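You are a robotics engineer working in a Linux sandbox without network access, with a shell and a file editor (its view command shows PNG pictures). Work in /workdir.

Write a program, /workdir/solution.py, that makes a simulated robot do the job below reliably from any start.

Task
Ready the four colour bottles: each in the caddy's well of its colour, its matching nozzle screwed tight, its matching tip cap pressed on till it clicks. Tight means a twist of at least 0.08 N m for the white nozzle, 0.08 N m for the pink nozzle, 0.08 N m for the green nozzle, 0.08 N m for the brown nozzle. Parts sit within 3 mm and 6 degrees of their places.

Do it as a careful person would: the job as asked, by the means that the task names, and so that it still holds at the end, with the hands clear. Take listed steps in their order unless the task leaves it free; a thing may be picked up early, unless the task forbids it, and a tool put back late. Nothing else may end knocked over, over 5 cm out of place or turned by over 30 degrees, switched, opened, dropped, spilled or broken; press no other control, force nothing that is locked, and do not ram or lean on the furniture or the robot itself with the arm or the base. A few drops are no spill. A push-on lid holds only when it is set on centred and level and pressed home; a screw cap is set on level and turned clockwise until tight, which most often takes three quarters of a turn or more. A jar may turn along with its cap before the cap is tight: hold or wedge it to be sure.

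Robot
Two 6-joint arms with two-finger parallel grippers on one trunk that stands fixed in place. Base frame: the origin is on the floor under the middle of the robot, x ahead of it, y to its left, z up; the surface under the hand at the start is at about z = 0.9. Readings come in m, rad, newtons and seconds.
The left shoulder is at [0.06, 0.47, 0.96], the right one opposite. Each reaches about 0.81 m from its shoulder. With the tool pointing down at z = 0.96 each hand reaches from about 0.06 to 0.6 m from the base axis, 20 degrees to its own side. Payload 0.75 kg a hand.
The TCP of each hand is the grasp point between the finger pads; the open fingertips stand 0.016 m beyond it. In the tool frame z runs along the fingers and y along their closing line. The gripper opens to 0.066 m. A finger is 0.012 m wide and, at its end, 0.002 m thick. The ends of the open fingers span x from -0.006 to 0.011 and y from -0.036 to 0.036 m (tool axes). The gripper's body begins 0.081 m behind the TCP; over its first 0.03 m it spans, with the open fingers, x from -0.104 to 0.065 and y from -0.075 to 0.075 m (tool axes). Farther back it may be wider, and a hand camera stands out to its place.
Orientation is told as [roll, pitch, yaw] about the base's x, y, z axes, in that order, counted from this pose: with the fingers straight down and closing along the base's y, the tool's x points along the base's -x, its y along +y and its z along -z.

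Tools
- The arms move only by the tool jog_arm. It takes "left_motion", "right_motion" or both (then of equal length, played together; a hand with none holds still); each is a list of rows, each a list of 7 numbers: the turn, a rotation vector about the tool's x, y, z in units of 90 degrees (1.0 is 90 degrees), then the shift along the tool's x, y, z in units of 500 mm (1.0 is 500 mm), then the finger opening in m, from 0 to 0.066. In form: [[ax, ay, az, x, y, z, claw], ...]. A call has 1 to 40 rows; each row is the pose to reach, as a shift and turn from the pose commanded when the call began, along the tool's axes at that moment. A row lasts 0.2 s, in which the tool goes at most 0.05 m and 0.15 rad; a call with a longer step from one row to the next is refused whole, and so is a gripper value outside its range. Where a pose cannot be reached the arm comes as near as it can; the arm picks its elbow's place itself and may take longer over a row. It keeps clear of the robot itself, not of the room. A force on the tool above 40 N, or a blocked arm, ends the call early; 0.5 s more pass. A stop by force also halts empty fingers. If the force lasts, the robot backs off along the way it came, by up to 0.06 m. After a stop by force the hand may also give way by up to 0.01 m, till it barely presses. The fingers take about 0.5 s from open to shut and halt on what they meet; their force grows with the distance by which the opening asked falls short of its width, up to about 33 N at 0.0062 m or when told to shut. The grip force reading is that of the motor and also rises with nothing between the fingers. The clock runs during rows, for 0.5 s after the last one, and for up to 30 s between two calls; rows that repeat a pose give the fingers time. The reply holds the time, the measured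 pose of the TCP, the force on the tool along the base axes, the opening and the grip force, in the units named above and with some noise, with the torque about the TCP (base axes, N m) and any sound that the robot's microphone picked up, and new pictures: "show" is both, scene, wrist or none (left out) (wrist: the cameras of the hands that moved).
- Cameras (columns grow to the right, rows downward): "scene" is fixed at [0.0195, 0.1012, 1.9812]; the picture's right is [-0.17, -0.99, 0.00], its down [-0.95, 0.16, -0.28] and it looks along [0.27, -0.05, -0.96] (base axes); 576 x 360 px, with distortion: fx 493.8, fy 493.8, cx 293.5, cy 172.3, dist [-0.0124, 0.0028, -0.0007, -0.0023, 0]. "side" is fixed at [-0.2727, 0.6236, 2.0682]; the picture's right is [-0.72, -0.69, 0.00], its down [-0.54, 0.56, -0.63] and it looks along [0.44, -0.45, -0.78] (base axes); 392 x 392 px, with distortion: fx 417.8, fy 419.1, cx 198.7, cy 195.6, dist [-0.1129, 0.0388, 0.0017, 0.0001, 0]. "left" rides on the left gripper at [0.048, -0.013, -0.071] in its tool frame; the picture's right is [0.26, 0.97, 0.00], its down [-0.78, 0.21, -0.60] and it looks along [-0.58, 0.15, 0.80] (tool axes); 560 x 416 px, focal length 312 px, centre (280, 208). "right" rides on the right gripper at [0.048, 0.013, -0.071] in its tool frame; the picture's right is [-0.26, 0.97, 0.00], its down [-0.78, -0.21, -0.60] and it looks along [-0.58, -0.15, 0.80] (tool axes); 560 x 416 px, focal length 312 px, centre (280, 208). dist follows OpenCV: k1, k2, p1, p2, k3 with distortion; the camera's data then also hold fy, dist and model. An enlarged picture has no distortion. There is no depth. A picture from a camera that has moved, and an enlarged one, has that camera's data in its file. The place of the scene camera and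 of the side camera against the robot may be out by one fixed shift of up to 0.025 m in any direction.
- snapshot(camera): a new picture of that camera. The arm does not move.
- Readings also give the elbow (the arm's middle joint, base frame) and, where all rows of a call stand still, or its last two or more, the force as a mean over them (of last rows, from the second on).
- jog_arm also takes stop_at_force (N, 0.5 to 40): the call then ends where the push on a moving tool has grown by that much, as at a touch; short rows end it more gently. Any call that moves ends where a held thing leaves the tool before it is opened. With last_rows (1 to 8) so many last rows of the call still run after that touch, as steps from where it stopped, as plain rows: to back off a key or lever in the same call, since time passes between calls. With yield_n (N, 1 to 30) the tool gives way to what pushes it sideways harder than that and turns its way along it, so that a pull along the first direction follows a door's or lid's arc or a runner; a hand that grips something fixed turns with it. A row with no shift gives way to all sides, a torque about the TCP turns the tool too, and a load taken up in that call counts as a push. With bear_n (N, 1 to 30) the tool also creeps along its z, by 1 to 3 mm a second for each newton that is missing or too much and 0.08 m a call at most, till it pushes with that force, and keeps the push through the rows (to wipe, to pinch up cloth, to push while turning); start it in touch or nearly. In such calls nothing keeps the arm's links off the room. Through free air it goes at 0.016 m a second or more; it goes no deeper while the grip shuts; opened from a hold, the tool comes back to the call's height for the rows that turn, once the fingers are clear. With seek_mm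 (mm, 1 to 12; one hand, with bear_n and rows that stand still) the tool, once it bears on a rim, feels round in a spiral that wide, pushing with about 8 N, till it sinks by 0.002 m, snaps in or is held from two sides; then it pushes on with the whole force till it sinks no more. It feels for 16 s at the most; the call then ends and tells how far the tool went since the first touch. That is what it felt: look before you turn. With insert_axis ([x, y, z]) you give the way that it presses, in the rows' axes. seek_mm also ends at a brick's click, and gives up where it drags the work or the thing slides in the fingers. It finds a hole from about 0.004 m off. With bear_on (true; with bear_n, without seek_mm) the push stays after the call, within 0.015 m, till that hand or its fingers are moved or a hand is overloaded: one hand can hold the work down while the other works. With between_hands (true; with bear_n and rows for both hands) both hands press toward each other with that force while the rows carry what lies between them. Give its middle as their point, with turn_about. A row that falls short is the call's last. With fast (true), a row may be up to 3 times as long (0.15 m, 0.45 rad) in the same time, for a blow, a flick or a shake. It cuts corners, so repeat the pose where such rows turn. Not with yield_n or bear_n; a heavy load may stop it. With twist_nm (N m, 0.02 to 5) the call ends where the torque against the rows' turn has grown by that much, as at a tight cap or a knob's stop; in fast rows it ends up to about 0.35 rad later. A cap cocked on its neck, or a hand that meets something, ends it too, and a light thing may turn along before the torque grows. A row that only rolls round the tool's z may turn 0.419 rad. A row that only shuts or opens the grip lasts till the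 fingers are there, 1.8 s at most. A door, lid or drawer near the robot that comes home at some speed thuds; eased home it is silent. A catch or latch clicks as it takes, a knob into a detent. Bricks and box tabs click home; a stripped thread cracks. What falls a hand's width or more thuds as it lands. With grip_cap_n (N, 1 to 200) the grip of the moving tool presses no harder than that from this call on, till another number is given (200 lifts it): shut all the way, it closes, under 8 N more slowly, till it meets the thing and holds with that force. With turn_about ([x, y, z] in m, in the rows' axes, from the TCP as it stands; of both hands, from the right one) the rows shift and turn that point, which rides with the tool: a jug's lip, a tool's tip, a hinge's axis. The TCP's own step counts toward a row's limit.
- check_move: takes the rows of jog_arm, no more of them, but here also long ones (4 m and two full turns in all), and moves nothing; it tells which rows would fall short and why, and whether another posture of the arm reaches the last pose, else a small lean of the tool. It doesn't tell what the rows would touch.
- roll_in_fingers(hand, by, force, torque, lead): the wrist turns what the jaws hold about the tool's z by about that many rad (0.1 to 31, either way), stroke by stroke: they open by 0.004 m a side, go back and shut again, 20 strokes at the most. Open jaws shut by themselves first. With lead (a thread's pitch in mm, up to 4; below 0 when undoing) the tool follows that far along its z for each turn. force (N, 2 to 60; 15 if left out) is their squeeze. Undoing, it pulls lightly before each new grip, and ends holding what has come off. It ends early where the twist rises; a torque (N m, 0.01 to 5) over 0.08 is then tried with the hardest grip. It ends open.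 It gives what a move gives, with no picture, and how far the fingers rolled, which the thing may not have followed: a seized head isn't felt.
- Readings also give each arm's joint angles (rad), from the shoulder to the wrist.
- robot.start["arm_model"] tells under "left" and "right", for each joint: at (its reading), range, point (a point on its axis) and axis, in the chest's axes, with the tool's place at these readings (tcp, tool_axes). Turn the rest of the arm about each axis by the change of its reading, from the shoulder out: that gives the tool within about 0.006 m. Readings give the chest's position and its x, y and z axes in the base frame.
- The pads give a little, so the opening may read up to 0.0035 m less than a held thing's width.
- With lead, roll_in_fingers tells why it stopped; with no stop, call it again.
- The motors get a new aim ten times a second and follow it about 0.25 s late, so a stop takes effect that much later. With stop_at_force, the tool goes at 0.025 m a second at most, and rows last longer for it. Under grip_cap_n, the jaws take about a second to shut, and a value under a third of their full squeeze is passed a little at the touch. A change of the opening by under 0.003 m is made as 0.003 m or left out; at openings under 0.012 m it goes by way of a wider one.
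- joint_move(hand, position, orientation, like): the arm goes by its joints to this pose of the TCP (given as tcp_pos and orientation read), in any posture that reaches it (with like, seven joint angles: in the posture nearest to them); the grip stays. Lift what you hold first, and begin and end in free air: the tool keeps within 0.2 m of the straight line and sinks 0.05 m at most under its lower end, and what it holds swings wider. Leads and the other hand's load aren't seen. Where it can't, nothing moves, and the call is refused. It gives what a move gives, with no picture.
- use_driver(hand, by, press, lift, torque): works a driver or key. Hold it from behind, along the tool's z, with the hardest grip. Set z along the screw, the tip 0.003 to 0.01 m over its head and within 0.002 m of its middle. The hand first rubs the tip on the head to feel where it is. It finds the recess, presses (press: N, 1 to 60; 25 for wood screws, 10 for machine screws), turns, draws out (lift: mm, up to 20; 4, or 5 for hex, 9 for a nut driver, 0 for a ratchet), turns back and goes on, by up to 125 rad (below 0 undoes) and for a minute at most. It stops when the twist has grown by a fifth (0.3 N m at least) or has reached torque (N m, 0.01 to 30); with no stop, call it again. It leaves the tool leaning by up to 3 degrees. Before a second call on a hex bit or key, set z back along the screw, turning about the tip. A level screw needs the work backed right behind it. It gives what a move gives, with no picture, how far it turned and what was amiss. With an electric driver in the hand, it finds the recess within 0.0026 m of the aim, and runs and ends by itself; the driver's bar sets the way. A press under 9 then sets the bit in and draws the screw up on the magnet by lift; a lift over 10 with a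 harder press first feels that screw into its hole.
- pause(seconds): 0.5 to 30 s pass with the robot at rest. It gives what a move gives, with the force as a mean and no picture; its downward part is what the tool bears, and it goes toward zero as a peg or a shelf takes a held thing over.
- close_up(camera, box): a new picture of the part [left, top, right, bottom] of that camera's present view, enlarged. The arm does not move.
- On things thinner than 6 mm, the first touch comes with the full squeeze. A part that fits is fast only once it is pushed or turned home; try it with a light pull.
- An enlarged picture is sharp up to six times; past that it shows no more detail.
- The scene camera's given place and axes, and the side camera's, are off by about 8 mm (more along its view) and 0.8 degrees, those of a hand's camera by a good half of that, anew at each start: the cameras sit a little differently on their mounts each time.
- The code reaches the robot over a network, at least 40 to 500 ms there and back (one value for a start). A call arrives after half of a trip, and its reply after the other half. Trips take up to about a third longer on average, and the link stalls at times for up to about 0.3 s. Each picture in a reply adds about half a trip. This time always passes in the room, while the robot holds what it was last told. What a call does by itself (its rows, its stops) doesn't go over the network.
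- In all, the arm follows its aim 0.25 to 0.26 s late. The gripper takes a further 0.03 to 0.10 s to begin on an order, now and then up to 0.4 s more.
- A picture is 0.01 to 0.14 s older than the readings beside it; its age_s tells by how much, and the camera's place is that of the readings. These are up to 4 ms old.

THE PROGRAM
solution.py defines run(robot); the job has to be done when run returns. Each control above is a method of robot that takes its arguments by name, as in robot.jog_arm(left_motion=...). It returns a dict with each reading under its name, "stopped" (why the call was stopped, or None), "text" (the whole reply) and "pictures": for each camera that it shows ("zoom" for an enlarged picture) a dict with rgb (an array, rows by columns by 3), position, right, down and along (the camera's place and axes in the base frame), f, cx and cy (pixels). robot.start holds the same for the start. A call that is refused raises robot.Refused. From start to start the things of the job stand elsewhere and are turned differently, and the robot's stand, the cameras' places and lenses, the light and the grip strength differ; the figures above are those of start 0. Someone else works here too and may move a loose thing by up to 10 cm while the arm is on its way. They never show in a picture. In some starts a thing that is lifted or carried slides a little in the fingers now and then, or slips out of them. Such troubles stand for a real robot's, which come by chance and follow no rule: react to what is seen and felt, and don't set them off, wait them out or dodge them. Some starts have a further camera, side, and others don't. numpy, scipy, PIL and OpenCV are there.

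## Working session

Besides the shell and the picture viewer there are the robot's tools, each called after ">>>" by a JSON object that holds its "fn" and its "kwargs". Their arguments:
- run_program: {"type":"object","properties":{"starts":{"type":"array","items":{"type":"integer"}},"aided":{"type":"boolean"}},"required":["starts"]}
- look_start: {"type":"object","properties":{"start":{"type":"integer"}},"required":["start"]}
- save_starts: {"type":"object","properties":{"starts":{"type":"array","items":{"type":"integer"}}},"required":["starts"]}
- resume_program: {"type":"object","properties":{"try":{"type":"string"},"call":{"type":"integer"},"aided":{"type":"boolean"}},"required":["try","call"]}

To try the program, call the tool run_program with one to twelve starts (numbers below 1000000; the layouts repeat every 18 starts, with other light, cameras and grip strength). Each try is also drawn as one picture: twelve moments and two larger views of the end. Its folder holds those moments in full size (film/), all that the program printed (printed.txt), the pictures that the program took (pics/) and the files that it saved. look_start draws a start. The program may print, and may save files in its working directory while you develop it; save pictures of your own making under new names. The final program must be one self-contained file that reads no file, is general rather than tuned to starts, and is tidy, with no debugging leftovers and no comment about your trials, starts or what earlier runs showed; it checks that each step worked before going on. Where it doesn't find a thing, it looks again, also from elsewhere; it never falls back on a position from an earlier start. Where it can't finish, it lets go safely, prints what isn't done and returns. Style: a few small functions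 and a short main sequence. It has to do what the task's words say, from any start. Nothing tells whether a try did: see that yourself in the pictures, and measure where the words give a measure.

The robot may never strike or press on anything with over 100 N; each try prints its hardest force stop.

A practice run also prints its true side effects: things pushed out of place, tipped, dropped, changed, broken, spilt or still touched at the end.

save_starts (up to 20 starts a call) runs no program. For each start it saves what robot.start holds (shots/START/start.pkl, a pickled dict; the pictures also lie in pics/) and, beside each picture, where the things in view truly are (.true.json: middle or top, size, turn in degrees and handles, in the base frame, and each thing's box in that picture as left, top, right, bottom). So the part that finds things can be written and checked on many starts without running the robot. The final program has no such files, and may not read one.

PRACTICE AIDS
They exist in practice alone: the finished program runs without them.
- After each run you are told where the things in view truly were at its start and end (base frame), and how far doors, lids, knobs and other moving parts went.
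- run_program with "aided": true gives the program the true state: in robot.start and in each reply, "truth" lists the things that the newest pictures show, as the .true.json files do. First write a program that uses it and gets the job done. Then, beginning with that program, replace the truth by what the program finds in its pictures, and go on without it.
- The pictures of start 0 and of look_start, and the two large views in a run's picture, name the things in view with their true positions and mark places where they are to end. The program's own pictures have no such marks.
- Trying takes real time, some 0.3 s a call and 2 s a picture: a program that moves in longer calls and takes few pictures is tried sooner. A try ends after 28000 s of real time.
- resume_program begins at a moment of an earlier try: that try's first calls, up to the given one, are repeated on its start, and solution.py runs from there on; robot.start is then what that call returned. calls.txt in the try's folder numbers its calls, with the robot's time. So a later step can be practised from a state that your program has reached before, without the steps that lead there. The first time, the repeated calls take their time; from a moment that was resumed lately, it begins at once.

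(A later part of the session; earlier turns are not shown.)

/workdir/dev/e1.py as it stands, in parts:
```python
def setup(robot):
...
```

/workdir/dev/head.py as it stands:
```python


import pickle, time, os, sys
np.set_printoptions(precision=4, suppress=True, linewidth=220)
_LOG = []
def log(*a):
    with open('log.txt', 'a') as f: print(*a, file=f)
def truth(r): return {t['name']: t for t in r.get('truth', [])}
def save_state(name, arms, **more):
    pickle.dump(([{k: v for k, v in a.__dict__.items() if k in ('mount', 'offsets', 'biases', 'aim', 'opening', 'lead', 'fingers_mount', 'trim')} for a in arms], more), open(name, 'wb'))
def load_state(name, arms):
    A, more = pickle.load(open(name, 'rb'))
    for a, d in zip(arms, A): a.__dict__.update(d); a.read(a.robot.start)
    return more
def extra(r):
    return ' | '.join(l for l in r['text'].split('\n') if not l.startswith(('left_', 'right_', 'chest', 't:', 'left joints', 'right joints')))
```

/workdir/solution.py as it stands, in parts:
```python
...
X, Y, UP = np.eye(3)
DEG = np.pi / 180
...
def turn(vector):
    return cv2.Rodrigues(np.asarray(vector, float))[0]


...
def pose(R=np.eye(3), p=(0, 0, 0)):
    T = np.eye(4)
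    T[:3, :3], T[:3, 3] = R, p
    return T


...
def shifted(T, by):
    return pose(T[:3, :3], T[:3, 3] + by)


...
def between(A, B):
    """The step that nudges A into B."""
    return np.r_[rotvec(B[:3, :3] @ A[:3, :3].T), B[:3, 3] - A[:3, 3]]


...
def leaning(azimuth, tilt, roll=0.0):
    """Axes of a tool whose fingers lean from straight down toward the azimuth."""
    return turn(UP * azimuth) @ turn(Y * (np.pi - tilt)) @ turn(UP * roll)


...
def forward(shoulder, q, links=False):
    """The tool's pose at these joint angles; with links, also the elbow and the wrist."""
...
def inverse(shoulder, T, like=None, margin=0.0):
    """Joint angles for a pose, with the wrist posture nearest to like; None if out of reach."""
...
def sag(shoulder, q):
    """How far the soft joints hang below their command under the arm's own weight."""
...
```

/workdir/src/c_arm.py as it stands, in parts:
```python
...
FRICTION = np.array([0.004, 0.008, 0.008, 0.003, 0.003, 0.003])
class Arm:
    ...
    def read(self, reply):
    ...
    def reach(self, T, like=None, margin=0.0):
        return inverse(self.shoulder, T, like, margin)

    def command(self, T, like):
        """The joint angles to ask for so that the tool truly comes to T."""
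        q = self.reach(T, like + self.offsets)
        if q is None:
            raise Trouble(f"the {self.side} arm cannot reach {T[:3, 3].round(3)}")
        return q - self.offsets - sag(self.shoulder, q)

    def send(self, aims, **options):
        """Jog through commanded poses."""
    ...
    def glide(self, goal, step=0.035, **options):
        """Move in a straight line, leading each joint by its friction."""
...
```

```bash
cd /workdir; ls; cat build.sh; wc -l src/* dev/*; cat src/a_geometry.py
```

```text
__pycache__
build.sh
dev
mont.py
pics
reach.py
runs
shots
solution.py
src
start0
tools_truth.py
v
#!/bin/bash
# build.sh experiment.py : library + development helpers + the experiment
cd /workdir; cat src/[a-y]_*.py dev/head.py "$1" > solution.py; python3 -m py_compile solution.py
    130 src/a_geometry.py
    209 src/b_views.py
    104 src/c_arm.py
     86 src/d_calib.py
      0 dev/__pycache__
     22 dev/an1.py
     37 dev/an2.py
     24 dev/an3.py
      6 dev/an4.py
     44 dev/an5.py
     63 dev/an6.py
     40 dev/an7.py
     14 dev/an8.py
     12 dev/an9.py
     64 dev/base.py
     25 dev/e1.py
     47 dev/fit.py
     16 dev/head.py
     38 dev/t1.py
    981 total
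"""Ready four colour bottles: bottles into the caddy, nozzles screwed tight, tip caps clicked on.

Each hand is first calibrated on its own fingers and on the caddy. Things are found by fitting
their shapes to the pictures of the hand cameras, and are looked at again before and after each step.
Lengths are in m, angles in rad, poses are 4 x 4 matrices in the base frame.
"""
import itertools

import cv2
import numpy as np
from numpy.linalg import inv, norm
from scipy.optimize import least_squares
from scipy.spatial.transform import Rotation

X, Y, UP = np.eye(3)
DEG = np.pi / 180
COLOURS = ("white", "pink", "green", "brown")
TABLE = 0.9


class Trouble(Exception):
    """A step did not work out."""


# ---------------------------------------------------------------- geometry

def unit(v):
    return np.asarray(v, float) / norm(v, axis=-1, keepdims=True)


def turn(vector):
    return cv2.Rodrigues(np.asarray(vector, float))[0]


def rotvec(R):
    return Rotation.from_matrix(R).as_rotvec()


def pose(R=np.eye(3), p=(0, 0, 0)):
    T = np.eye(4)
    T[:3, :3], T[:3, 3] = R, p
    return T


def apply(T, points):
    return np.asarray(points) @ T[:3, :3].T + T[:3, 3]


def shifted(T, by):
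    return pose(T[:3, :3], T[:3, 3] + by)


def nudged(T, step):
    """T turned by step[:3] about its own origin and shifted by step[3:]."""
    return pose(turn(step[:3]) @ T[:3, :3], T[:3, 3] + step[3:])


def between(A, B):
    """The step that nudges A into B."""
    return np.r_[rotvec(B[:3, :3] @ A[:3, :3].T), B[:3, 3] - A[:3, 3]]


def angle(a, b):
    return np.arccos(np.clip(unit(a) @ unit(b), -1, 1))


def heading(azimuth):
    return np.array([np.cos(azimuth), np.sin(azimuth), 0])


def frame(axis, p=(0, 0, 0)):
    """A pose whose z is the given axis."""
    z = unit(axis)
    x = unit(np.cross(Y if abs(z[1]) < 0.9 else X, z))
    return pose(np.stack([x, np.cross(z, x), z], 1), p)


def leaning(azimuth, tilt, roll=0.0):
    """Axes of a tool whose fingers lean from straight down toward the azimuth."""
    return turn(UP * azimuth) @ turn(Y * (np.pi - tilt)) @ turn(UP * roll)


# ---------------------------------------------------------------- kinematics

UPPER_ARM, FOREARM, HAND = np.array([0.0596, 0, 0.3]), 0.3, 0.1997
LOWEST = np.array([-3.054, -1.815, 0.035, -3.054, -1.832, -3.054])
HIGHEST = np.array([3.054, 1.221, 3.106, 3.054, 2.199, 3.054])


def forward(shoulder, q, links=False):
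    """The tool's pose at these joint angles; with links, also the elbow and the wrist."""
    upper = turn(UP * q[0]) @ turn(Y * q[1])
    fore = upper @ turn(Y * q[2])
    R = fore @ turn(UP * q[3]) @ turn(Y * q[4]) @ turn(UP * q[5])
    elbow = shoulder + upper @ UPPER_ARM
    wrist = elbow + fore[:, 2] * FOREARM
    T = pose(R, wrist + R[:, 2] * HAND)
    return (T, elbow, wrist) if links else T


def inverse(shoulder, T, like=None, margin=0.0):
    """Joint angles for a pose, with the wrist posture nearest to like; None if out of reach."""
    wrist = T[:3, 3] - T[:3, 2] * HAND - shoulder
    upper, crank = norm(UPPER_ARM), np.arctan2(UPPER_ARM[0], UPPER_ARM[2])
    bend = (wrist @ wrist - upper ** 2 - FOREARM ** 2) / (2 * upper * FOREARM)
    if abs(bend) > 1:
        return None
    bend, swing = np.arccos(bend), np.arctan2(wrist[1], wrist[0])
    lift = (np.arctan2(norm(wrist[:2]), wrist[2]) - crank
            - np.arctan2(FOREARM * np.sin(bend), upper + FOREARM * np.cos(bend)))
    M = (turn(UP * swing) @ turn(Y * (lift + bend + crank))).T @ T[:3, :3]
    ways = [np.array([swing, lift, bend + crank, np.arctan2(s * M[1, 2], s * M[0, 2]),
                      s * np.arccos(np.clip(M[2, 2], -1, 1)), np.arctan2(s * M[2, 1], -s * M[2, 0])])
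            for s in (1, -1)]
    ways = [q for q in ways if (q > LOWEST + margin).all() and (q < HIGHEST - margin).all()]
    return min(ways, key=lambda q: abs(q[3]) if like is None else norm(q - like), default=None)


def sag(shoulder, q):
    """How far the soft joints hang below their command under the arm's own weight."""
    T, elbow, wrist = forward(shoulder, q, links=True)
    ahead = heading(q[0])
    hand = (T[:3, :3] @ [-0.01, 0, 0.08]) * 0.7
    at_elbow = (wrist - elbow) * 1.075 + hand
    at_shoulder = (elbow - shoulder) * 2.0 + at_elbow
    torque = 9.81 * np.cross(hand, -UP)
    roll = unit(wrist - elbow)
    pitch = turn(roll * q[3]) @ np.cross(UP, ahead)
    return np.array([0, 0.030 * at_shoulder @ ahead, 0.034 * at_elbow @ ahead,
                     0.015 * torque @ roll, 0.012 * torque @ pitch, 0])wc: dev/__pycache__: Is a directory
```

```bash
cd /workdir; cat src/b_views.py
```

```text
# ---------------------------------------------------------------- pictures and edge fitting

def camera_pose(picture):
    axes = np.stack([picture["right"], picture["down"], picture["along"]], 1)
    return pose(Rotation.from_matrix(axes).as_matrix(), picture["position"])


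class View:
    """A picture, the pose of its camera, and the pixels that no finger hides."""

    def __init__(self, picture, T):
        self.image = cv2.GaussianBlur(np.asarray(picture["rgb"], np.float32), (0, 0), 0.7)
        self.f, self.centre, self.T = picture["f"], np.array([picture["cx"], picture["cy"]]), T
        self.free = np.ones(self.image.shape[:2], np.float32)
        self.free[:2] = self.free[-2:] = self.free[:, :2] = self.free[:, -2:] = 0

    def project(self, points, T=None):
        T = self.T if T is None else T
        local = (np.asarray(points) - T[:3, 3]) @ T[:3, :3]
        return self.centre + self.f * local[..., :2] / np.maximum(local[..., 2:], 0.005)

    def hit(self, pixel, height):
        """Where the ray through a pixel meets the level plane at this height."""
        ray = self.T[:3, :3] @ np.r_[(np.asarray(pixel) - self.centre) / self.f, 1]
        return self.T[:3, 3] + ray * (height - self.T[2, 3]) / min(ray[2], -1e-6)

    def hide(self, points, where=True):
        """Mark what lies behind the hull of these points as hidden."""
        covered = np.zeros(self.free.shape, np.uint8)
        cv2.fillConvexPoly(covered, cv2.convexHull(np.clip(self.project(points), -2e4, 2e4).astype(np.int32)), 1)
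        self.free[(covered > 0) & where] = 0

    def sees(self, pixels):
        return sample(self.free, pixels) > 0.99

    def normals(self, points, tangents, T=None):
        pixels = self.project(points, T)
        along = unit(self.project(points + 1e-5 * tangents, T) - pixels + 1e-12)
        return pixels, along[:, ::-1] * [-1, 1]

    def edges(self, pixels, normals, reach):
        """The likeliest colour edge across each outline point: its pixel and its strength."""
        steps = np.arange(-reach - 1, reach + 1.01, 0.5)
        profile = sample(self.image, pixels[:, None] + steps[:, None] * normals[:, None])
        slope, steps = norm(profile[:, 2:] - profile[:, :-2], axis=-1), steps[1:-1]
        before, here, after = slope[:, :-2], slope[:, 1:-1], slope[:, 2:]
        score = np.sqrt(here) * (here >= before) * (here >= after) * np.exp(-0.5 * (steps[1:-1] / reach) ** 2)
        best = np.arange(len(pixels)), score.argmax(1)
        a, b, c = before[best], here[best], after[best]
        offset = steps[1:-1][best[1]] + 0.5 * np.clip(0.5 * (a - c) / np.minimum(a - 2 * b + c, -1e-6), -1, 1)
        found = pixels + offset[:, None] * normals
        return found, b * (score[best] > 0) * self.sees(found)


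def sample(image, pixels):
    """The image's values at pixel positions; zero outside it."""
    flat = np.asarray(pixels, np.float32).reshape(-1, 2) - 0.5
    grid = np.resize(flat, (-(-len(flat) // 512), 512, 2))
    values = cv2.remap(image, grid, None, cv2.INTER_LINEAR).reshape(-1, *image.shape[2:])
    return values[:len(flat)].reshape(*np.shape(pixels)[:-1], *image.shape[2:])


def tones(rgb):
    """Brightness, red against green, and green against blue; the light only shifts these."""
    logs = np.log(np.asarray(rgb, np.float32) + 8)
    return logs @ np.array([[0.17, 2, 0], [0.17, -2, 1.5], [0.17, 0, -1.5]], np.float32)


def solve(residuals, size, scale):
    return least_squares(residuals, np.zeros(size), loss="cauchy", f_scale=scale, x_scale=0.01, max_nfev=8).x


class Trace:
    """Outline points of a shape, and the edges found for them in one view."""

    def __init__(self, view, points, pixels, normals, reach, weakest=4):
        found, strength = view.edges(pixels, normals, reach)
        keep = strength > weakest
        self.view, self.shown = view, int(view.sees(pixels).sum())
        self.points, self.found, self.normals = points[keep], found[keep], normals[keep]

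    def misses(self, T, camera=None):
        """Distances in pixels between those edges and the shape at pose T."""
        return ((self.view.project(apply(T, self.points), camera) - self.found) * self.normals).sum(1)


def trace_edges(view, T, points, tangents, reach, camera=None, weakest=4):
    return Trace(view, points, *view.normals(apply(T, points), tangents @ T[:3, :3].T, camera), reach, weakest)


# ---------------------------------------------------------------- the fingers

FINGER_END = np.array([0.0029, 0, 0.0163])


def finger_edges(opening):
    """Points and directions, in the tool frame, of the straight edges at the ends of both fingers."""
    lines = (([0.0049, 0.0023, 0], [0.2103, 0.4236, -1], np.linspace(0.001, 0.022, 12)),
             ([-0.0049, 0, 0], [-0.3494, 0.097, -1], np.linspace(0.001, 0.04, 16)),
             ([-0.0049, 0, 0], [1, 0, 0], np.linspace(0.0015, 0.0085, 8)))
    points = np.vstack([FINGER_END + Y * opening / 2 + a + np.outer(t, d) for a, d, t in lines])
    tangents = np.vstack([np.tile(d, (len(t), 1)) for a, d, t in lines])
    return np.vstack([points, points * [1, -1, 1]]), np.vstack([tangents, tangents * [1, -1, 1]])


def hide_fingers(view, tool, opening):
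    """Hide the blades by their shape, and the knuckles by their blackness."""
    blade = [(x, y, z) for xs, ys, z in (((-0.0055, 0.0055), (-0.0005, 0.003), 0.0006),
                                         ((-0.025, 0.018), (0.0048, 0.027), -0.055)) for x in xs for y in ys]
    knuckle = [(x, y, z) for x in (-0.02, 0.03) for y in (0.003, 0.05) for z in (-0.036, -0.075)]
    black = (view.image.max(2) < 85) & (np.ptp(view.image, axis=2) < 13)
    black = cv2.dilate(cv2.morphologyEx(black.astype(np.uint8), cv2.MORPH_OPEN, np.ones((5, 5))), np.ones((7, 7)))
    for side, (block, where) in itertools.product((1, -1), ((blade, True), (knuckle, black > 0))):
        view.hide(apply(tool, (FINGER_END + Y * opening / 2 + np.array(block)) * [1, side, 1]), where)


def fit_mount(mount, shots):
    """The camera's true pose in the tool frame from (view, opening) pairs, and the share of edges that fit."""
    view, opening = shots[0]
    points, tangents = finger_edges(opening)
    across = 5 * view.normals(points, tangents, mount)[1]
    shifts = np.array(list(itertools.product(np.arange(-0.018, 0.0181, 0.0015), repeat=3)))
    pixels, grey = view.project(points - shifts[:, None], mount), view.image.max(2)
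    sides = sample(grey, pixels + across), sample(grey, pixels - across)
    contrast = np.clip(abs(sides[0] - sides[1]), 0, 60) * (np.minimum(*sides) < 80)
    step = np.r_[0, 0, 0, shifts[(contrast.sum(1) - 5e5 * (shifts ** 2).sum(1)).argmax()]]
    for reach in (8, 5, 3, 2):
        traces = [trace_edges(v, np.eye(4), *finger_edges(w), reach, nudged(mount, step), 15) for v, w in shots]

        def misses(x):
            return np.concatenate([t.misses(np.eye(4), nudged(mount, step + x)) for t in traces])

        step = step + solve(lambda x: np.r_[misses(x), 30 * (step + x)], 6, reach / 4)
    return nudged(mount, step), (abs(misses(np.zeros(6))) < 0.7).sum() / len(points) / len(shots)


# ---------------------------------------------------------------- the caddy

CADDY_SIZE, WELL_RADIUS = np.array([0.288, 0.09, 0.042]), 0.0232
WELLS = {colour: np.array([(k - 1.5) * 0.068, 0.0072, 0]) for k, colour in enumerate(COLOURS)}
LABEL_SIZE, LABEL_SHIFT = (0.048, 0.017), -0.0395 * Y
LABEL_RGB = dict(white=(215, 208, 205), pink=(200, 95, 130), green=(100, 150, 80), brown=(88, 65, 56))


def rectangle(centre, width, depth, step):
    points, tangents = [], []
    for along, out, length, gap in ((X, Y, width, depth), (Y, X, depth, width)):
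        count = round(length / step)
        for t, side in itertools.product((np.arange(count) + 0.5) / count - 0.5, (0.5, -0.5)):
            points.append(centre + along * t * length + out * side * gap)
            tangents.append(along)
    return np.array(points), np.array(tangents)


def caddy_edges():
    """Points and directions of the edges on the caddy's top, whose middle is the origin."""
    ring = np.array([heading(a) for a in np.arange(24) * 15 * DEG])
    lines = [rectangle(np.zeros(3), *CADDY_SIZE[:2], 0.0075)]
    for well in WELLS.values():
        lines += [(well + WELL_RADIUS * ring - 0.002 * UP, np.cross(UP, ring)),
                  rectangle(well + LABEL_SHIFT, *LABEL_SIZE, 0.004)]
    return [np.vstack(part) for part in zip(*lines)]


def caddy_spots():
    """Points on the caddy's top and the tones expected there."""
    spots = [((x, y, 0), (178, 138, 90)) for x in np.linspace(-0.136, 0.136, 5) for y in (-0.03, 0.005, 0.036)]
    for colour, well in WELLS.items():
        spots += [(well + 0.012 * heading(a * DEG), (72, 52, 34)) for a in (30, 150, 270)]
        spots += [(well + LABEL_SHIFT + x * X, LABEL_RGB[colour]) for x in (-0.012, 0.012)]
    return np.array([s[0] for s in spots]), tones([s[1] for s in spots])


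CADDY_EDGES, CADDY_SPOTS = caddy_edges(), caddy_spots()


def caddy_pose(x, y, yaw):
    return pose(turn(UP * yaw), (x, y, TABLE + CADDY_SIZE[2]))


def search_caddy(view, middle, span, yaws):
    """The caddy's pose within span of middle at which the colours match best, and the match (0 to 1)."""
    spots, expected = CADDY_SPOTS
    steps = np.arange(-span, span + 1e-6, 0.006)
    places = np.array([(middle[0] + x, middle[1] + y, 0) for x in steps for y in steps])
    image, best = tones(view.image), (None, -1.0)
    for yaw in yaws:
        pixels = view.project(places[:, None] + apply(caddy_pose(0, 0, yaw), spots))
        seen = view.sees(pixels)[..., None]
        count = seen.sum(1, keepdims=True) + 1e-6
        a, b = ((t - (t * seen).sum(1, keepdims=True) / count) * seen for t in (sample(image, pixels), expected))
        match = (a * b).sum((1, 2)) / np.sqrt((a * a).sum((1, 2)) * (b * b).sum((1, 2)) + 1e-6)
        match *= np.minimum(count.ravel() / (0.7 * len(spots)), 1)
        if match.max() > best[1]:
            best = caddy_pose(*places[match.argmax(), :2], yaw), match.max()
    return best


def trace_caddy(view, caddy):
    """Let the caddy's edges settle on a view whose camera pose is rough; None if they do not fit."""
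    for reach in (10, 7, 5, 3, 2, 1.5):
        trace = trace_edges(view, caddy, *CADDY_EDGES, reach)
        if len(trace.points) < 60:
            return None
        caddy = nudged(caddy, solve(lambda x: trace.misses(nudged(caddy, x)), 6, reach / 4))
    good = (abs(trace.misses(caddy)) < 0.6).sum()
    return trace if good > max(120, 0.62 * trace.shown) else None
```

```bash
cd /workdir; cat src/c_arm.py src/d_calib.py dev/head.py dev/e1.py
```

```text
# ---------------------------------------------------------------- an arm

OPEN = 0.066
FRICTION = np.array([0.004, 0.008, 0.008, 0.003, 0.003, 0.003])


class Arm:
    """One arm: its calibration, where its tool truly is, and its moves."""

    def __init__(self, robot, side):
        self.robot, self.side, self.sign = robot, side, 1 if side == "right" else -1
        self.shoulder = np.add(robot.start["chest position"], robot.start["arm_model"][side]["point"][1])
        self.signs = np.array([self.sign, 1, 1, self.sign, 1, self.sign])
        look = unit([-0.5767, -0.1529 * self.sign, 0.8025])
        right = unit(np.cross([-0.7757, -0.2056 * self.sign, -0.5966], look))
        self.listed_mount = pose(np.stack([right, np.cross(look, right), look], 1),
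                                 [0.04804, 0.01275 * self.sign, -0.0709])
        self.mount, self.offsets, self.biases = self.listed_mount, np.zeros(6), []
        self.lead, self.held, self.heard = np.zeros(6), None, ""
        self.read(robot.start)
        self.opening = self.width
        self.aim = forward(self.shoulder, self.joints - sag(self.shoulder, self.joints))

    def read(self, reply):
        self.reply, value = reply, lambda name: np.array(reply[f"{self.side}_{name}"])
        self.joints = value("joint angles")[[0, 1, 3, 4, 5, 6]] * self.signs
        self.width, self.force = float(value("gripper_width")), value("wrist_force")
        self.reading = pose(Rotation.from_euler("xyz", value("orientation")).as_matrix() @ np.diag([-1, 1, -1]),
                            value("tcp_pos"))
        if self.side in reply.get("pictures", {}):
            self.biases.append(between(self.reading, self.tool_of(reply["pictures"][self.side])))
        if self.biases:
            self.reading = nudged(self.reading, np.mean(self.biases, 0))
        return reply

    def tool_of(self, picture):
        return camera_pose(picture) @ inv(self.listed_mount)

    def corrected(self, reading, joints, offsets):
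        return forward(self.shoulder, joints + offsets) @ inv(forward(self.shoulder, joints)) @ reading

    @property
    def tool(self):
        return self.corrected(self.reading, self.joints, self.offsets)

    def reach(self, T, like=None, margin=0.0):
        return inverse(self.shoulder, T, like, margin)

    def command(self, T, like):
        """The joint angles to ask for so that the tool truly comes to T."""
        q = self.reach(T, like + self.offsets)
        if q is None:
            raise Trouble(f"the {self.side} arm cannot reach {T[:3, 3].round(3)}")
        return q - self.offsets - sag(self.shoulder, q)

    def send(self, aims, **options):
        """Jog through commanded poses."""
        for start in range(0, len(aims), 14):
            steps = [inv(self.aim) @ T for T in aims[start:start + 14]]
            rows = [[*rotvec(S[:3, :3]) / (90 * DEG), *S[:3, 3] / 0.5, self.opening] for S in steps]
            self.read(self.robot.jog_arm(**{self.side + "_motion": np.array(rows).tolist()}, **options))
            self.aim = self.aim @ steps[-1]
            if self.reply["stopped"]:
                self.aim = forward(self.shoulder, self.joints - sag(self.shoulder, self.joints))
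                return False
        return True

    def glide(self, goal, step=0.035, **options):
        """Move in a straight line, leading each joint by its friction."""
        start, like, aims = self.tool, self.joints, []
        way = between(start, goal)
        count = int(max(norm(way[:3]) / 0.11, norm(way[3:]) / step)) + 1
        last = self.command(start, like)
        for k in range(1, count + 1):
            like = self.command(nudged(start, way * k / count), like)
            self.lead = np.clip(self.lead + 4 * (like - last), -FRICTION, FRICTION)
            aims.append(forward(self.shoulder, like + self.lead))
            last = like
        return self.send(aims, **options)

    def jump(self, goal, like=None):
        """Go by the joints, through free air."""
        q = self.command(goal, self.joints if like is None else like)
        self.aim = forward(self.shoulder, q)
        orientation = Rotation.from_matrix(self.aim[:3, :3] @ np.diag([-1, 1, -1])).as_euler("xyz")
        self.read(self.robot.joint_move(hand=self.side, position=self.aim[:3, 3].tolist(),
                                        orientation=orientation.tolist(),
                                        like=np.insert(q * self.signs, 2, 0).tolist()))

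    def grip(self, opening, **options):
        self.opening = opening
        self.send([self.aim] * 2, **options)

    def view(self, picture):
        tool = self.corrected(self.tool_of(picture), self.joints, self.offsets)
        view = View(picture, tool @ self.mount)
        hide_fingers(view, tool, self.width)
        view.arm, view.reading, view.joints = self, self.tool_of(picture), self.joints
        return view

    def look(self):
        return self.view(self.robot.snapshot(camera=self.side)["pictures"][self.side])


# ---------------------------------------------------------------- calibration

def measure_mount(arm):
    """Find the camera's true place on the hand from pictures of the fingers at two openings."""
    shots = []
    for opening in (0.036, OPEN):
        arm.grip(opening, show="wrist")
        shots.append((View(arm.reply["pictures"][arm.side], np.eye(4)), arm.width))
    arm.mount, share = fit_mount(arm.listed_mount, shots[::-1])
    return share > 0.75


def adjust(arms, traces, caddy):
    """Fit the joint offsets, the mounts and the caddy's place to all edges seen; returns the caddy's pose."""
    mounts, offsets = [a.mount for a in arms], [a.offsets for a in arms]

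    def unpack(x):
        return ([o + x[3 + 12 * k:9 + 12 * k] for k, o in enumerate(offsets)],
                [nudged(m, x[9 + 12 * k:15 + 12 * k]) for k, m in enumerate(mounts)],
                nudged(caddy, np.r_[0, 0, x[:3], 0]))

    def misses(x):
        new_offsets, new_mounts, place = unpack(x)
        found = []
        for t in traces:
            k = arms.index(t.view.arm)
            found.append(t.misses(place, arms[k].corrected(t.view.reading, t.view.joints, new_offsets[k])
                                  @ new_mounts[k]))
        return found

    def residuals(x):
        drift = [between(a.fingers_mount, m) * np.repeat([3000, 15000], 3) for a, m in zip(arms, unpack(x)[1])]
        loose = [o * [120, 240, 240, 40, 40, 40] for o in unpack(x)[0]]
        return np.concatenate(misses(x) + drift + loose + [x[:3] * 20])

    x = least_squares(residuals, np.zeros(3 + 12 * len(arms)), x_scale=0.01, max_nfev=6).x
    new_offsets, new_mounts, place = unpack(x)
    for arm, o, m in zip(arms, new_offsets, new_mounts):
        arm.offsets, arm.mount = o, m
    return place, [np.sqrt(np.mean(m ** 2)) for m in misses(x)]


def inliers(trace, caddy):
    """Keep the edges of a trace that agree with one pose of the caddy."""
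    settled = nudged(caddy, least_squares(lambda x: trace.misses(nudged(caddy, x)), np.zeros(6),
                                          loss="soft_l1", f_scale=0.3, x_scale=0.01).x)
    keep = abs(trace.misses(settled)) < 0.6
    trace.points, trace.found, trace.normals = trace.points[keep], trace.found[keep], trace.normals[keep]
    return trace


def yaw_of(T):
    return np.arctan2(T[1, 0], T[0, 0])


def calibrate(arms, caddy):
    traces = []
    for arm in arms:
        arm.fingers_mount = arm.mount
    for arm in arms:
        count = 0
        for off, tilt, roll, back in ((-10, 10, 0, 0.17), (25, 20, 0, 0.2), (-35, 25, 60, 0.19), (20, 30, 140, 0.16),
                                     (-20, 45, 150, 0.2), (10, 20, -70, 0.22), (-25, 30, -130, 0.2)):
            target = caddy[:3, 3] - 0.03 * arm.sign * Y
            R = leaning(np.arctan2(*(target - arm.shoulder)[1::-1]) + arm.sign * off * DEG, tilt * DEG,
                        arm.sign * roll * DEG)
            ray = R @ arm.mount[:3, :3] @ unit([0, -0.22, 1])
            T = pose(R, target + ray * back / ray[2] * 1.3 - R @ arm.mount[:3, 3])
            q = arm.reach(T, margin=0.15)
            while q is None or q[2] < 0.6 or T[0, 3] > target[0]:
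                T = shifted(T, 0.01 * unit((arm.shoulder - T[:3, 3]) * [1, 1, 0]))
                q = arm.reach(T, margin=0.15)
            arm.jump(T, q)
            view = arm.look()
            guess, match = search_caddy(view, caddy[:3, 3], 0.07 if count < 2 else 0.012,
                                        yaw_of(caddy) + np.arange(-9, 10, 3) * DEG)
            trace = trace_caddy(view, guess)
            if trace:
                traces.append(inliers(trace, guess))
                count += 1
                caddy, fits = adjust(arms, traces, caddy)
            log("calib", arm.side, T[:3, 3].round(2), q.round(1), round(match, 2), trace and len(trace.points), np.round(fits, 2))
        arm.jump(pose(leaning(0, 0), [0.27, -0.47 * arm.sign, 1.15]))
    return caddy


import pickle, time, os, sys
np.set_printoptions(precision=4, suppress=True, linewidth=220)
_LOG = []
def log(*a):
    with open('log.txt', 'a') as f: print(*a, file=f)
def truth(r): return {t['name']: t for t in r.get('truth', [])}
def save_state(name, arms, **more):
    pickle.dump(([{k: v for k, v in a.__dict__.items() if k in ('mount', 'offsets', 'biases', 'aim', 'opening', 'lead', 'fingers_mount', 'trim')} for a in arms], more), open(name, 'wb'))
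def load_state(name, arms):
    A, more = pickle.load(open(name, 'rb'))
    for a, d in zip(arms, A): a.__dict__.update(d); a.read(a.robot.start)
    return more
def extra(r):
    return ' | '.join(l for l in r['text'].split('\n') if not l.startswith(('left_', 'right_', 'chest', 't:', 'left joints', 'right joints')))
def setup(robot):
    arms = [Arm(robot, 'right'), Arm(robot, 'left')]
    for a in arms[::-1]:
        a.jump(pose(leaning(0, 0), [0.27, -0.47 * a.sign, 1.15]))
        log('mount', measure_mount(a), between(a.listed_mount, a.mount) * 1e3)
    p = robot.snapshot(camera='scene')['pictures']['scene']
    caddy, m = search_caddy(View(p, camera_pose(p)), (.4, 0), .27, np.arange(0, 360, 6) * DEG)
    caddy = calibrate(arms, caddy)
    log('caddy', caddy[:3, 3], yaw_of(caddy) / DEG, truth(robot.start).get('colour caddy'))
    for a in arms: log(a.offsets / DEG, between(a.fingers_mount, a.mount) * 1e3)
    return arms, caddy
def run(robot):
    t0 = time.time()
    arms, caddy = setup(robot)
    save_state('state.pkl', arms, caddy=caddy)
    log('time', time.time() - t0)
    A = arms[0]
    G = pose(leaning(50 * DEG, 45 * DEG), [.36, -.05, 1.06])
    A.jump(G)
    def e(tag): log(tag, (between(G, A.tool) * 1e3).round(1))
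    e('jump')
    for k in range(5): A.send([A.aim]); e('same')
    for k in range(5): A.glide(G); e('glide')
    for k in range(8): G = shifted(G, -.003 * UP); A.glide(G); e('down')
    for k in range(6): G = shifted(G, np.random.normal(0, .002, 3)); A.glide(G); e('rand')
```

View /workdir/start0/pics/000_scene.png

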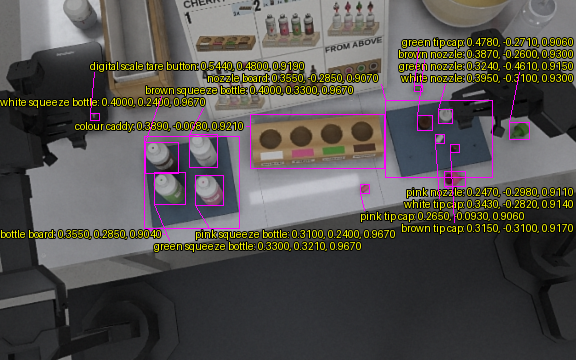

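```bash
cd /workdir; cat runs/007_start0/log.txt; cat runs/007_start0/calls.txt | head -50; ls runs/007_start0; cat shots/0/pics/*scene*.true.json | head -c 5000
```

```text
mount True [ 5.2668 -9.2437  0.7661 -7.4951  1.3911  8.012 ]
mount True [ 4.5843 10.1312  0.7968  3.4646  2.715  -3.8953]
calib right [ 0.31 -0.09  1.1 ] [ 1.   0.3  1.1 -0.   1.6  0.2] 0.97 238 [0.19]
calib right [ 0.33 -0.2   1.15] [ 0.7 -0.1  1.4  0.2  1.5 -0.7] 0.96 311 [0.21 0.24]
calib right [ 0.28 -0.01  1.13] [ 1.3  0.4  0.8 -0.4  1.6  2. ] 0.97 256 [0.23 0.26 0.27]
calib right [ 0.37 -0.07  1.06] [0.8 0.2 1.4 0.2 1.1 1.9] 0.98 216 [0.23 0.26 0.26 0.35]
calib right [ 0.31 -0.08  1.11] [ 1.2 -0.   1.6 -0.5  0.9 -2.9] 0.97 295 [0.24 0.27 0.24 0.35 0.22]
calib right [ 0.39 -0.21  1.17] [ 0.6  0.1  1.2  0.2  1.6 -1.7] 0.96 320 [0.21 0.31 0.22 0.34 0.21 0.26]
calib right [ 0.36 -0.13  1.13] [ 1.   0.   1.4 -0.3  1.2 -1.8] 0.97 293 [0.25 0.32 0.24 0.35 0.23 0.32 0.33]
calib left [0.32 0.07 1.11] [-1.   0.3  1.   0.   1.7 -0.3] 0.96 264 [0.25 0.32 0.24 0.35 0.23 0.32 0.33 0.25]
calib left [0.33 0.2  1.16] [-0.7 -0.1  1.4 -0.2  1.6  0.7] 0.97 315 [0.26 0.32 0.24 0.35 0.23 0.34 0.34 0.31 0.3 ]
calib left [ 0.25 -0.01  1.14] [-1.3  0.5  0.7  0.4  1.7 -2. ] 0.98 240 [0.25 0.32 0.24 0.35 0.23 0.32 0.33 0.42 0.39 0.32]
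calib left [0.37 0.04 1.08] [-0.9  0.3  1.3 -0.2  1.1 -2. ] 0.96 218 [0.25 0.32 0.24 0.35 0.23 0.33 0.33 0.48 0.32 0.3  0.34]
calib left [0.31 0.05 1.13] [-1.2  0.   1.5  0.5  1.   2.9] 0.97 291 [0.27 0.32 0.24 0.35 0.23 0.34 0.35 0.65 0.35 0.38 0.61 0.62]
calib left [0.4  0.21 1.18] [-0.6  0.1  1.1 -0.2  1.6  1.7] 0.96 318 [0.27 0.32 0.24 0.35 0.23 0.34 0.35 0.63 0.37 0.4  0.63 0.59 0.35]
calib left [0.37 0.12 1.14] [-1.   0.1  1.3  0.2  1.3  1.8] 0.97 302 [0.27 0.32 0.24 0.35 0.23 0.34 0.35 0.71 0.38 0.39 0.7  0.53 0.35 0.37]
caddy [ 0.3951 -0.0109  0.942 ] -95.93904975360604 {'name': 'colour caddy', 'centre': [0.389, -0.008, 0.921], 'size': [0.288, 0.09, 0.042], 'yaw': -96.0, 'tilt': 0, 'foot_top_z': [0.9, 0.942]}
[ 0.2956  0.2897 -0.4262 -2.1708 -0.6309 -0.859 ] [-0.2426  1.8237 -0.0638  0.1849  0.0922 -0.0014]
[-0.1725 -0.0317  0.3404 -0.2215 -3.0551 -0.5434] [-0.2438  2.3877  0.1702  0.2508 -0.2012 -0.0383]
time 59.09569001197815
jump [ 1.1  0.4 -1.  -1.6 -3.6  1.8]
same [ 1.1  0.4 -1.  -1.5 -3.4  1.9]
same [ 2.6 -1.  -1.  -1.3 -3.3  2.1]
same [ 2.6 -1.  -1.  -1.3 -3.1  2.3]
same [ 3.  -0.5 -0.3 -1.1 -3.   2.4]
same [ 3.5  0.  -1.7 -0.9 -2.9  2.6]
glide [10.2 -3.2 -1.2  0.2 -0.1  2.6]
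glide [11.1 -2.2  2.2 -0.3  0.3  2.6]
glide [11.1 -2.2  2.2 -0.3  0.4  2.7]
glide [11.1 -2.2  2.2 -0.1  0.4  2.8]
glide [11.1 -2.2  2.2 -0.1  0.4  2.9]
down [ 4.6 -4.7  0.2 -0.1 -1.1  1.8]
down [ 5.4 -5.4  0.5 -0.2 -0.7  2.6]
down [ 5.5 -5.3  0.9 -0.4 -0.5  2.2]
down [ 5.5 -5.2  2.2 -0.4 -0.4  2.9]
down [ 5.5 -5.1  2.6 -0.3 -0.1  2.7]
down [ 5.5 -5.   5.1 -0.9 -0.5  2.2]
down [ 5.6 -4.9  3.5 -0.6 -0.4  2. ]
down [ 5.7 -4.8  3.8 -0.8  0.   2.8]
rand [ 1.1 -0.7  3.5 -1.4 -1.6  1.5]
rand [ 5.2  2.5 -3.  -0.3  0.6 -2.1]
rand [11.1 -1.3 -1.5 -0.9  0.8  2.8]
rand [ 1.8 -1.2  1.2 -0.7  0.  -0.7]
rand [-3.  -3.6  4.1 -0.4 -1.   0.8]
rand [ 1.2 -1.8  2.2 -0.5 -1.   1. ]
1 1.3 s joint_move
2 2.6 s jog_arm
3 4.0 s jog_arm
4 5.9 s joint_move
5 7.2 s jog_arm
6 8.6 s jog_arm
7 9.1 s snapshot
8 14.2 s joint_move
9 14.4 s snapshot
10 16.2 s joint_move
11 16.4 s snapshot
12 19.5 s joint_move
13 19.7 s snapshot
14 21.5 s joint_move
15 21.7 s snapshot
16 26.4 s joint_move
17 26.5 s snapshot
18 28.6 s joint_move
19 28.8 s snapshot
20 30.5 s joint_move
21 30.7 s snapshot
22 33.2 s joint_move
23 35.2 s joint_move
24 35.4 s snapshot
25 37.5 s joint_move
26 37.7 s snapshot
27 41.0 s joint_move
28 41.2 s snapshot
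29 43.3 s joint_move
30 43.4 s snapshot
31 48.5 s joint_move
32 48.6 s snapshot
33 50.9 s joint_move
34 51.1 s snapshot
35 53.0 s joint_move
36 53.1 s snapshot
37 55.9 s joint_move
38 58.2 s joint_move
39 59.1 s jog_arm
40 60.0 s jog_arm
41 60.9 s jog_arm
42 61.8 s jog_arm
43 62.9 s jog_arm
44 63.8 s jog_arm
45 64.7 s jog_arm
46 65.5 s jog_arm
47 66.4 s jog_arm
48 67.3 s jog_arm
49 68.2 s jog_arm
50 69.1 s jog_arm
calls.txt
film
film.png
log.txt
pics
printed.txt
solution.py
state.pkl
{"time_s": 0.0, "things": [{"name": "colour caddy", "centre": [0.389, -0.008, 0.921], "size": [0.288, 0.09, 0.042], "yaw": -96.0, "tilt": 0, "foot_top_z": [0.9, 0.942], "box": [250, 114, 384, 168]}, {"name": "white squeeze bottle", "centre": [0.4, 0.24, 0.967], "size": [0.045, 0.045, 0.119], "yaw": -100.0, "tilt": 0, "foot_top_z": [0.908, 1.027], "box": [189, 134, 217, 167]}, {"name": "pink squeeze bottle", "centre": [0.31, 0.24, 0.967], "size": [0.045, 0.045, 0.119], "yaw": -92.0, "tilt": 0, "foot_top_z": [0.908, 1.027], "box": [195, 175, 223, 205]}, {"name": "green squeeze bottle", "centre": [0.33, 0.321, 0.967], "size": [0.045, 0.045, 0.119], "yaw": -7.0, "tilt": 0, "foot_top_z": [0.908, 1.027], "box": [154, 172, 185, 204]}, {"name": "brown squeeze bottle", "centre": [0.4, 0.33, 0.967], "size": [0.045, 0.045, 0.119], "yaw": -76.0, "tilt": 0, "foot_top_z": [0.908, 1.027], "box": [145, 142, 178, 173]}, {"name": "white nozzle", "centre": [0.395, -0.31, 0.93], "size": [0.03, 0.03, 0.045], "yaw": -90.0, "tilt": 0, "foot_top_z": [0.908, 0.953], "box": [438, 109, 452, 123]}, {"name": "pink nozzle", "centre": [0.247, -0.298, 0.911], "size": [0.03, 0.03, 0.045], "yaw": -168.0, "tilt": 114, "foot_top_z": [0.883, 0.938], "box": [444, 171, 465, 186]}, {"name": "green nozzle", "centre": [0.324, -0.461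, 0.915], "size": [0.03, 0.03, 0.045], "yaw": 114.0, "tilt": 90, "foot_top_z": [0.9, 0.93], "box": [509, 122, 529, 139]}, {"name": "brown nozzle", "centre": [0.387, -0.26, 0.93], "size": [0.03, 0.03, 0.045], "yaw": -90.0, "tilt": 0, "foot_top_z": [0.908, 0.953], "box": [417, 115, 432, 130]}, {"name": "white tip cap", "centre": [0.343, -0.282, 0.914], "size": [0.013, 0.013, 0.019], "yaw": -55.0, "tilt": 90, "foot_top_z": [0.908, 0.921], "box": [435, 134, 444, 143]}, {"name": "pink tip cap", "centre": [0.265, -0.093, 0.906], "size": [0.013, 0.013, 0.019], "yaw": 117.0, "tilt": 90, "foot_top_z": [0.9, 0.913], "box": [360, 184, 369, 193]}, {"name": "green tip cap", "centre": [0.478, -0.271, 0.906], "size": [0.013, 0.013, 0.019], "yaw": 74.0, "tilt": 90, "foot_top_z": [0.9, 0.913], "box": [414, 85, 422, 91]}, {"name": "brown tip cap", "centre": [0.315, -0.31, 0.917], "size": [0.013, 0.013, 0.019], "yaw": -90.0, "tilt": 0, "foot_top_z": [0.908, 0.927], "box": [450, 144, 459, 152]}, {"name": "nozzle board", "centre": [0.355, -0.285, 0.907], "size": [0.21, 0.16, 0.014], "yaw": -90.0, "tilt": 0, "foot_top_z": [0.9, 0.914], "box": [385, 100, 492, 177]}, {"name": "digital scale tare button", "centre": [0.544, 0.48, 0.919], "handles": [[0.544, 0.48, 0.921]], "moves": "slides", "axis": [0.0, 0.0, -1.0], "now": -0.0, "shut_open": [0.0, 0.002], "box": [90, 113, 99, 120]}, {"name": "bottle board", "centre": [0.355, 0.285, 0.904], "size": [0.19, 0.18, 0.008], "yaw": -90.0, "tilt": 0, "foot_top_z": [0.9, 0.908], "box": [144, 136, 239, 228]}]}
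```

```bash
cd /workdir; python3 - <<'E'
import re
s=open('src/c_arm.py').read()
s=s.replace("""self.mount, self.offsets, self.biases = self.listed_mount, np.zeros(6), []
        self.lead, self.held, self.heard = np.zeros(6), None, \"\"""","""self.mount, self.offsets, self.biases = self.listed_mount, np.zeros(11), []
        self.lead, self.trim, self.held = np.zeros(6), np.zeros(6), None""")
s=s.replace("""    def corrected(self, reading, joints, offsets):
        return forward(self.shoulder, joints + offsets) @ inv(forward(self.shoulder, joints)) @ reading
""","""    def base(self, offsets):
        return pose(turn(np.r_[offsets[6:8], 0]), self.shoulder + offsets[8:]) @ pose(p=-self.shoulder)

    def corrected(self, reading, joints, offsets):
        \"\"\"The true pose for a reading, given the errors of the six joints and of the arm's base.\"\"\"
        return (self.base(offsets) @ forward(self.shoulder, joints + offsets[:6])
                @ inv(forward(self.shoulder, joints)) @ reading)
""")
s=s.replace("""        return inverse(self.shoulder, T, like, margin)
""","""        return inverse(self.shoulder, inv(self.base(self.offsets)) @ T, like, margin)
""")
s=s.replace("""        q = self.reach(T, like + self.offsets)
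""","""        q = self.reach(T, like)
""").replace("return q - self.offsets - sag(self.shoulder, q)","return q - self.offsets[:6] - sag(self.shoulder, q) + self.trim")
s=s.replace("""    def jump(self""","""    def settle(self, goal, within=0.0005, tries=6):
        \"\"\"Work the joints past their friction till the tool rests at the goal.\"\"\"
        for _ in range(tries):
            miss = between(self.tool, goal)
            if norm(miss[3:]) < within and norm(miss[:3]) < 16 * within:
                return True
            error = self.command(goal, self.joints) - self.command(self.tool, self.joints)
            far = abs(error) > [0.0005, 0.0005, 0.0005, 0.0015, 0.0015, 0.003]
            self.trim = np.clip(self.trim + error * far, -0.03, 0.03)
            self.lead = np.where(far, np.clip(self.lead + 1.4 * np.sign(error) * FRICTION, -FRICTION, FRICTION), self.lead)
            self.send([forward(self.shoulder, self.command(goal, self.joints) + self.lead)])
            log('   settle', (error*1e3).round(1), (between(self.tool, goal)*1e3).round(1), (self.lead*1e3).round(1), (self.trim*1e3).round(1))
        return False

    def jump(self""")
open('src/c_arm.py','w').write(s)
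s=open('src/d_calib.py').read()
s=s.replace("[o + x[3 + 12 * k:9 + 12 * k] for k, o in enumerate(offsets)]","[o + x[3 + 17 * k:14 + 17 * k] for k, o in enumerate(offsets)]").replace("x[9 + 12 * k:15 + 12 * k]","x[14 + 17 * k:20 + 17 * k]").replace("3 + 12 * len(arms)","3 + 17 * len(arms)")
s=s.replace("[120, 240, 240, 40, 40, 40]","[120, 240, 240, 40, 40, 40, 500, 500, 1000, 1000, 1000]")
open('src/d_calib.py','w').write(s)
s=open('dev/e1.py').read()
i=s.index('def run')
open('dev/setup.py','w').write(s[:i].replace("a.offsets / DEG","a.offsets[:6] / DEG, a.offsets[6:] * 1e3"))
E
cat > build.sh <<'E'
#!/bin/bash
# build.sh experiment.py... : library + development helpers + the experiment
cd /workdir; cat src/[a-y]_*.py dev/head.py "$@" > solution.py; python3 -m py_compile solution.py
E
cat > dev/e2.py <<'E'
def run(robot):
    t0 = time.time()
    arms, caddy = setup(robot)
    save_state('state.pkl', arms, caddy=caddy)
    log('time', time.time() - t0)
    A = arms[0]
    for G in (pose(leaning(50 * DEG, 45 * DEG), [.36, -.05, 1.06]), pose(leaning(20 * DEG, 0 * DEG), [.3, -.35, 1.0])):
        A.jump(G)
        def e(tag): log(tag, (between(A.tool, G) * 1e3).round(1))
        e('jump'); A.settle(G)
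        for k in range(4): G = shifted(G, -.005 * UP); A.glide(G); e('down'); A.settle(G)
        for k in range(6): G = shifted(G, np.random.normal(0, .002, 3)); A.glide(G); e('rand'); A.settle(G)
E
./build.sh dev/setup.py dev/e2.py
```

```text
(no output)
```

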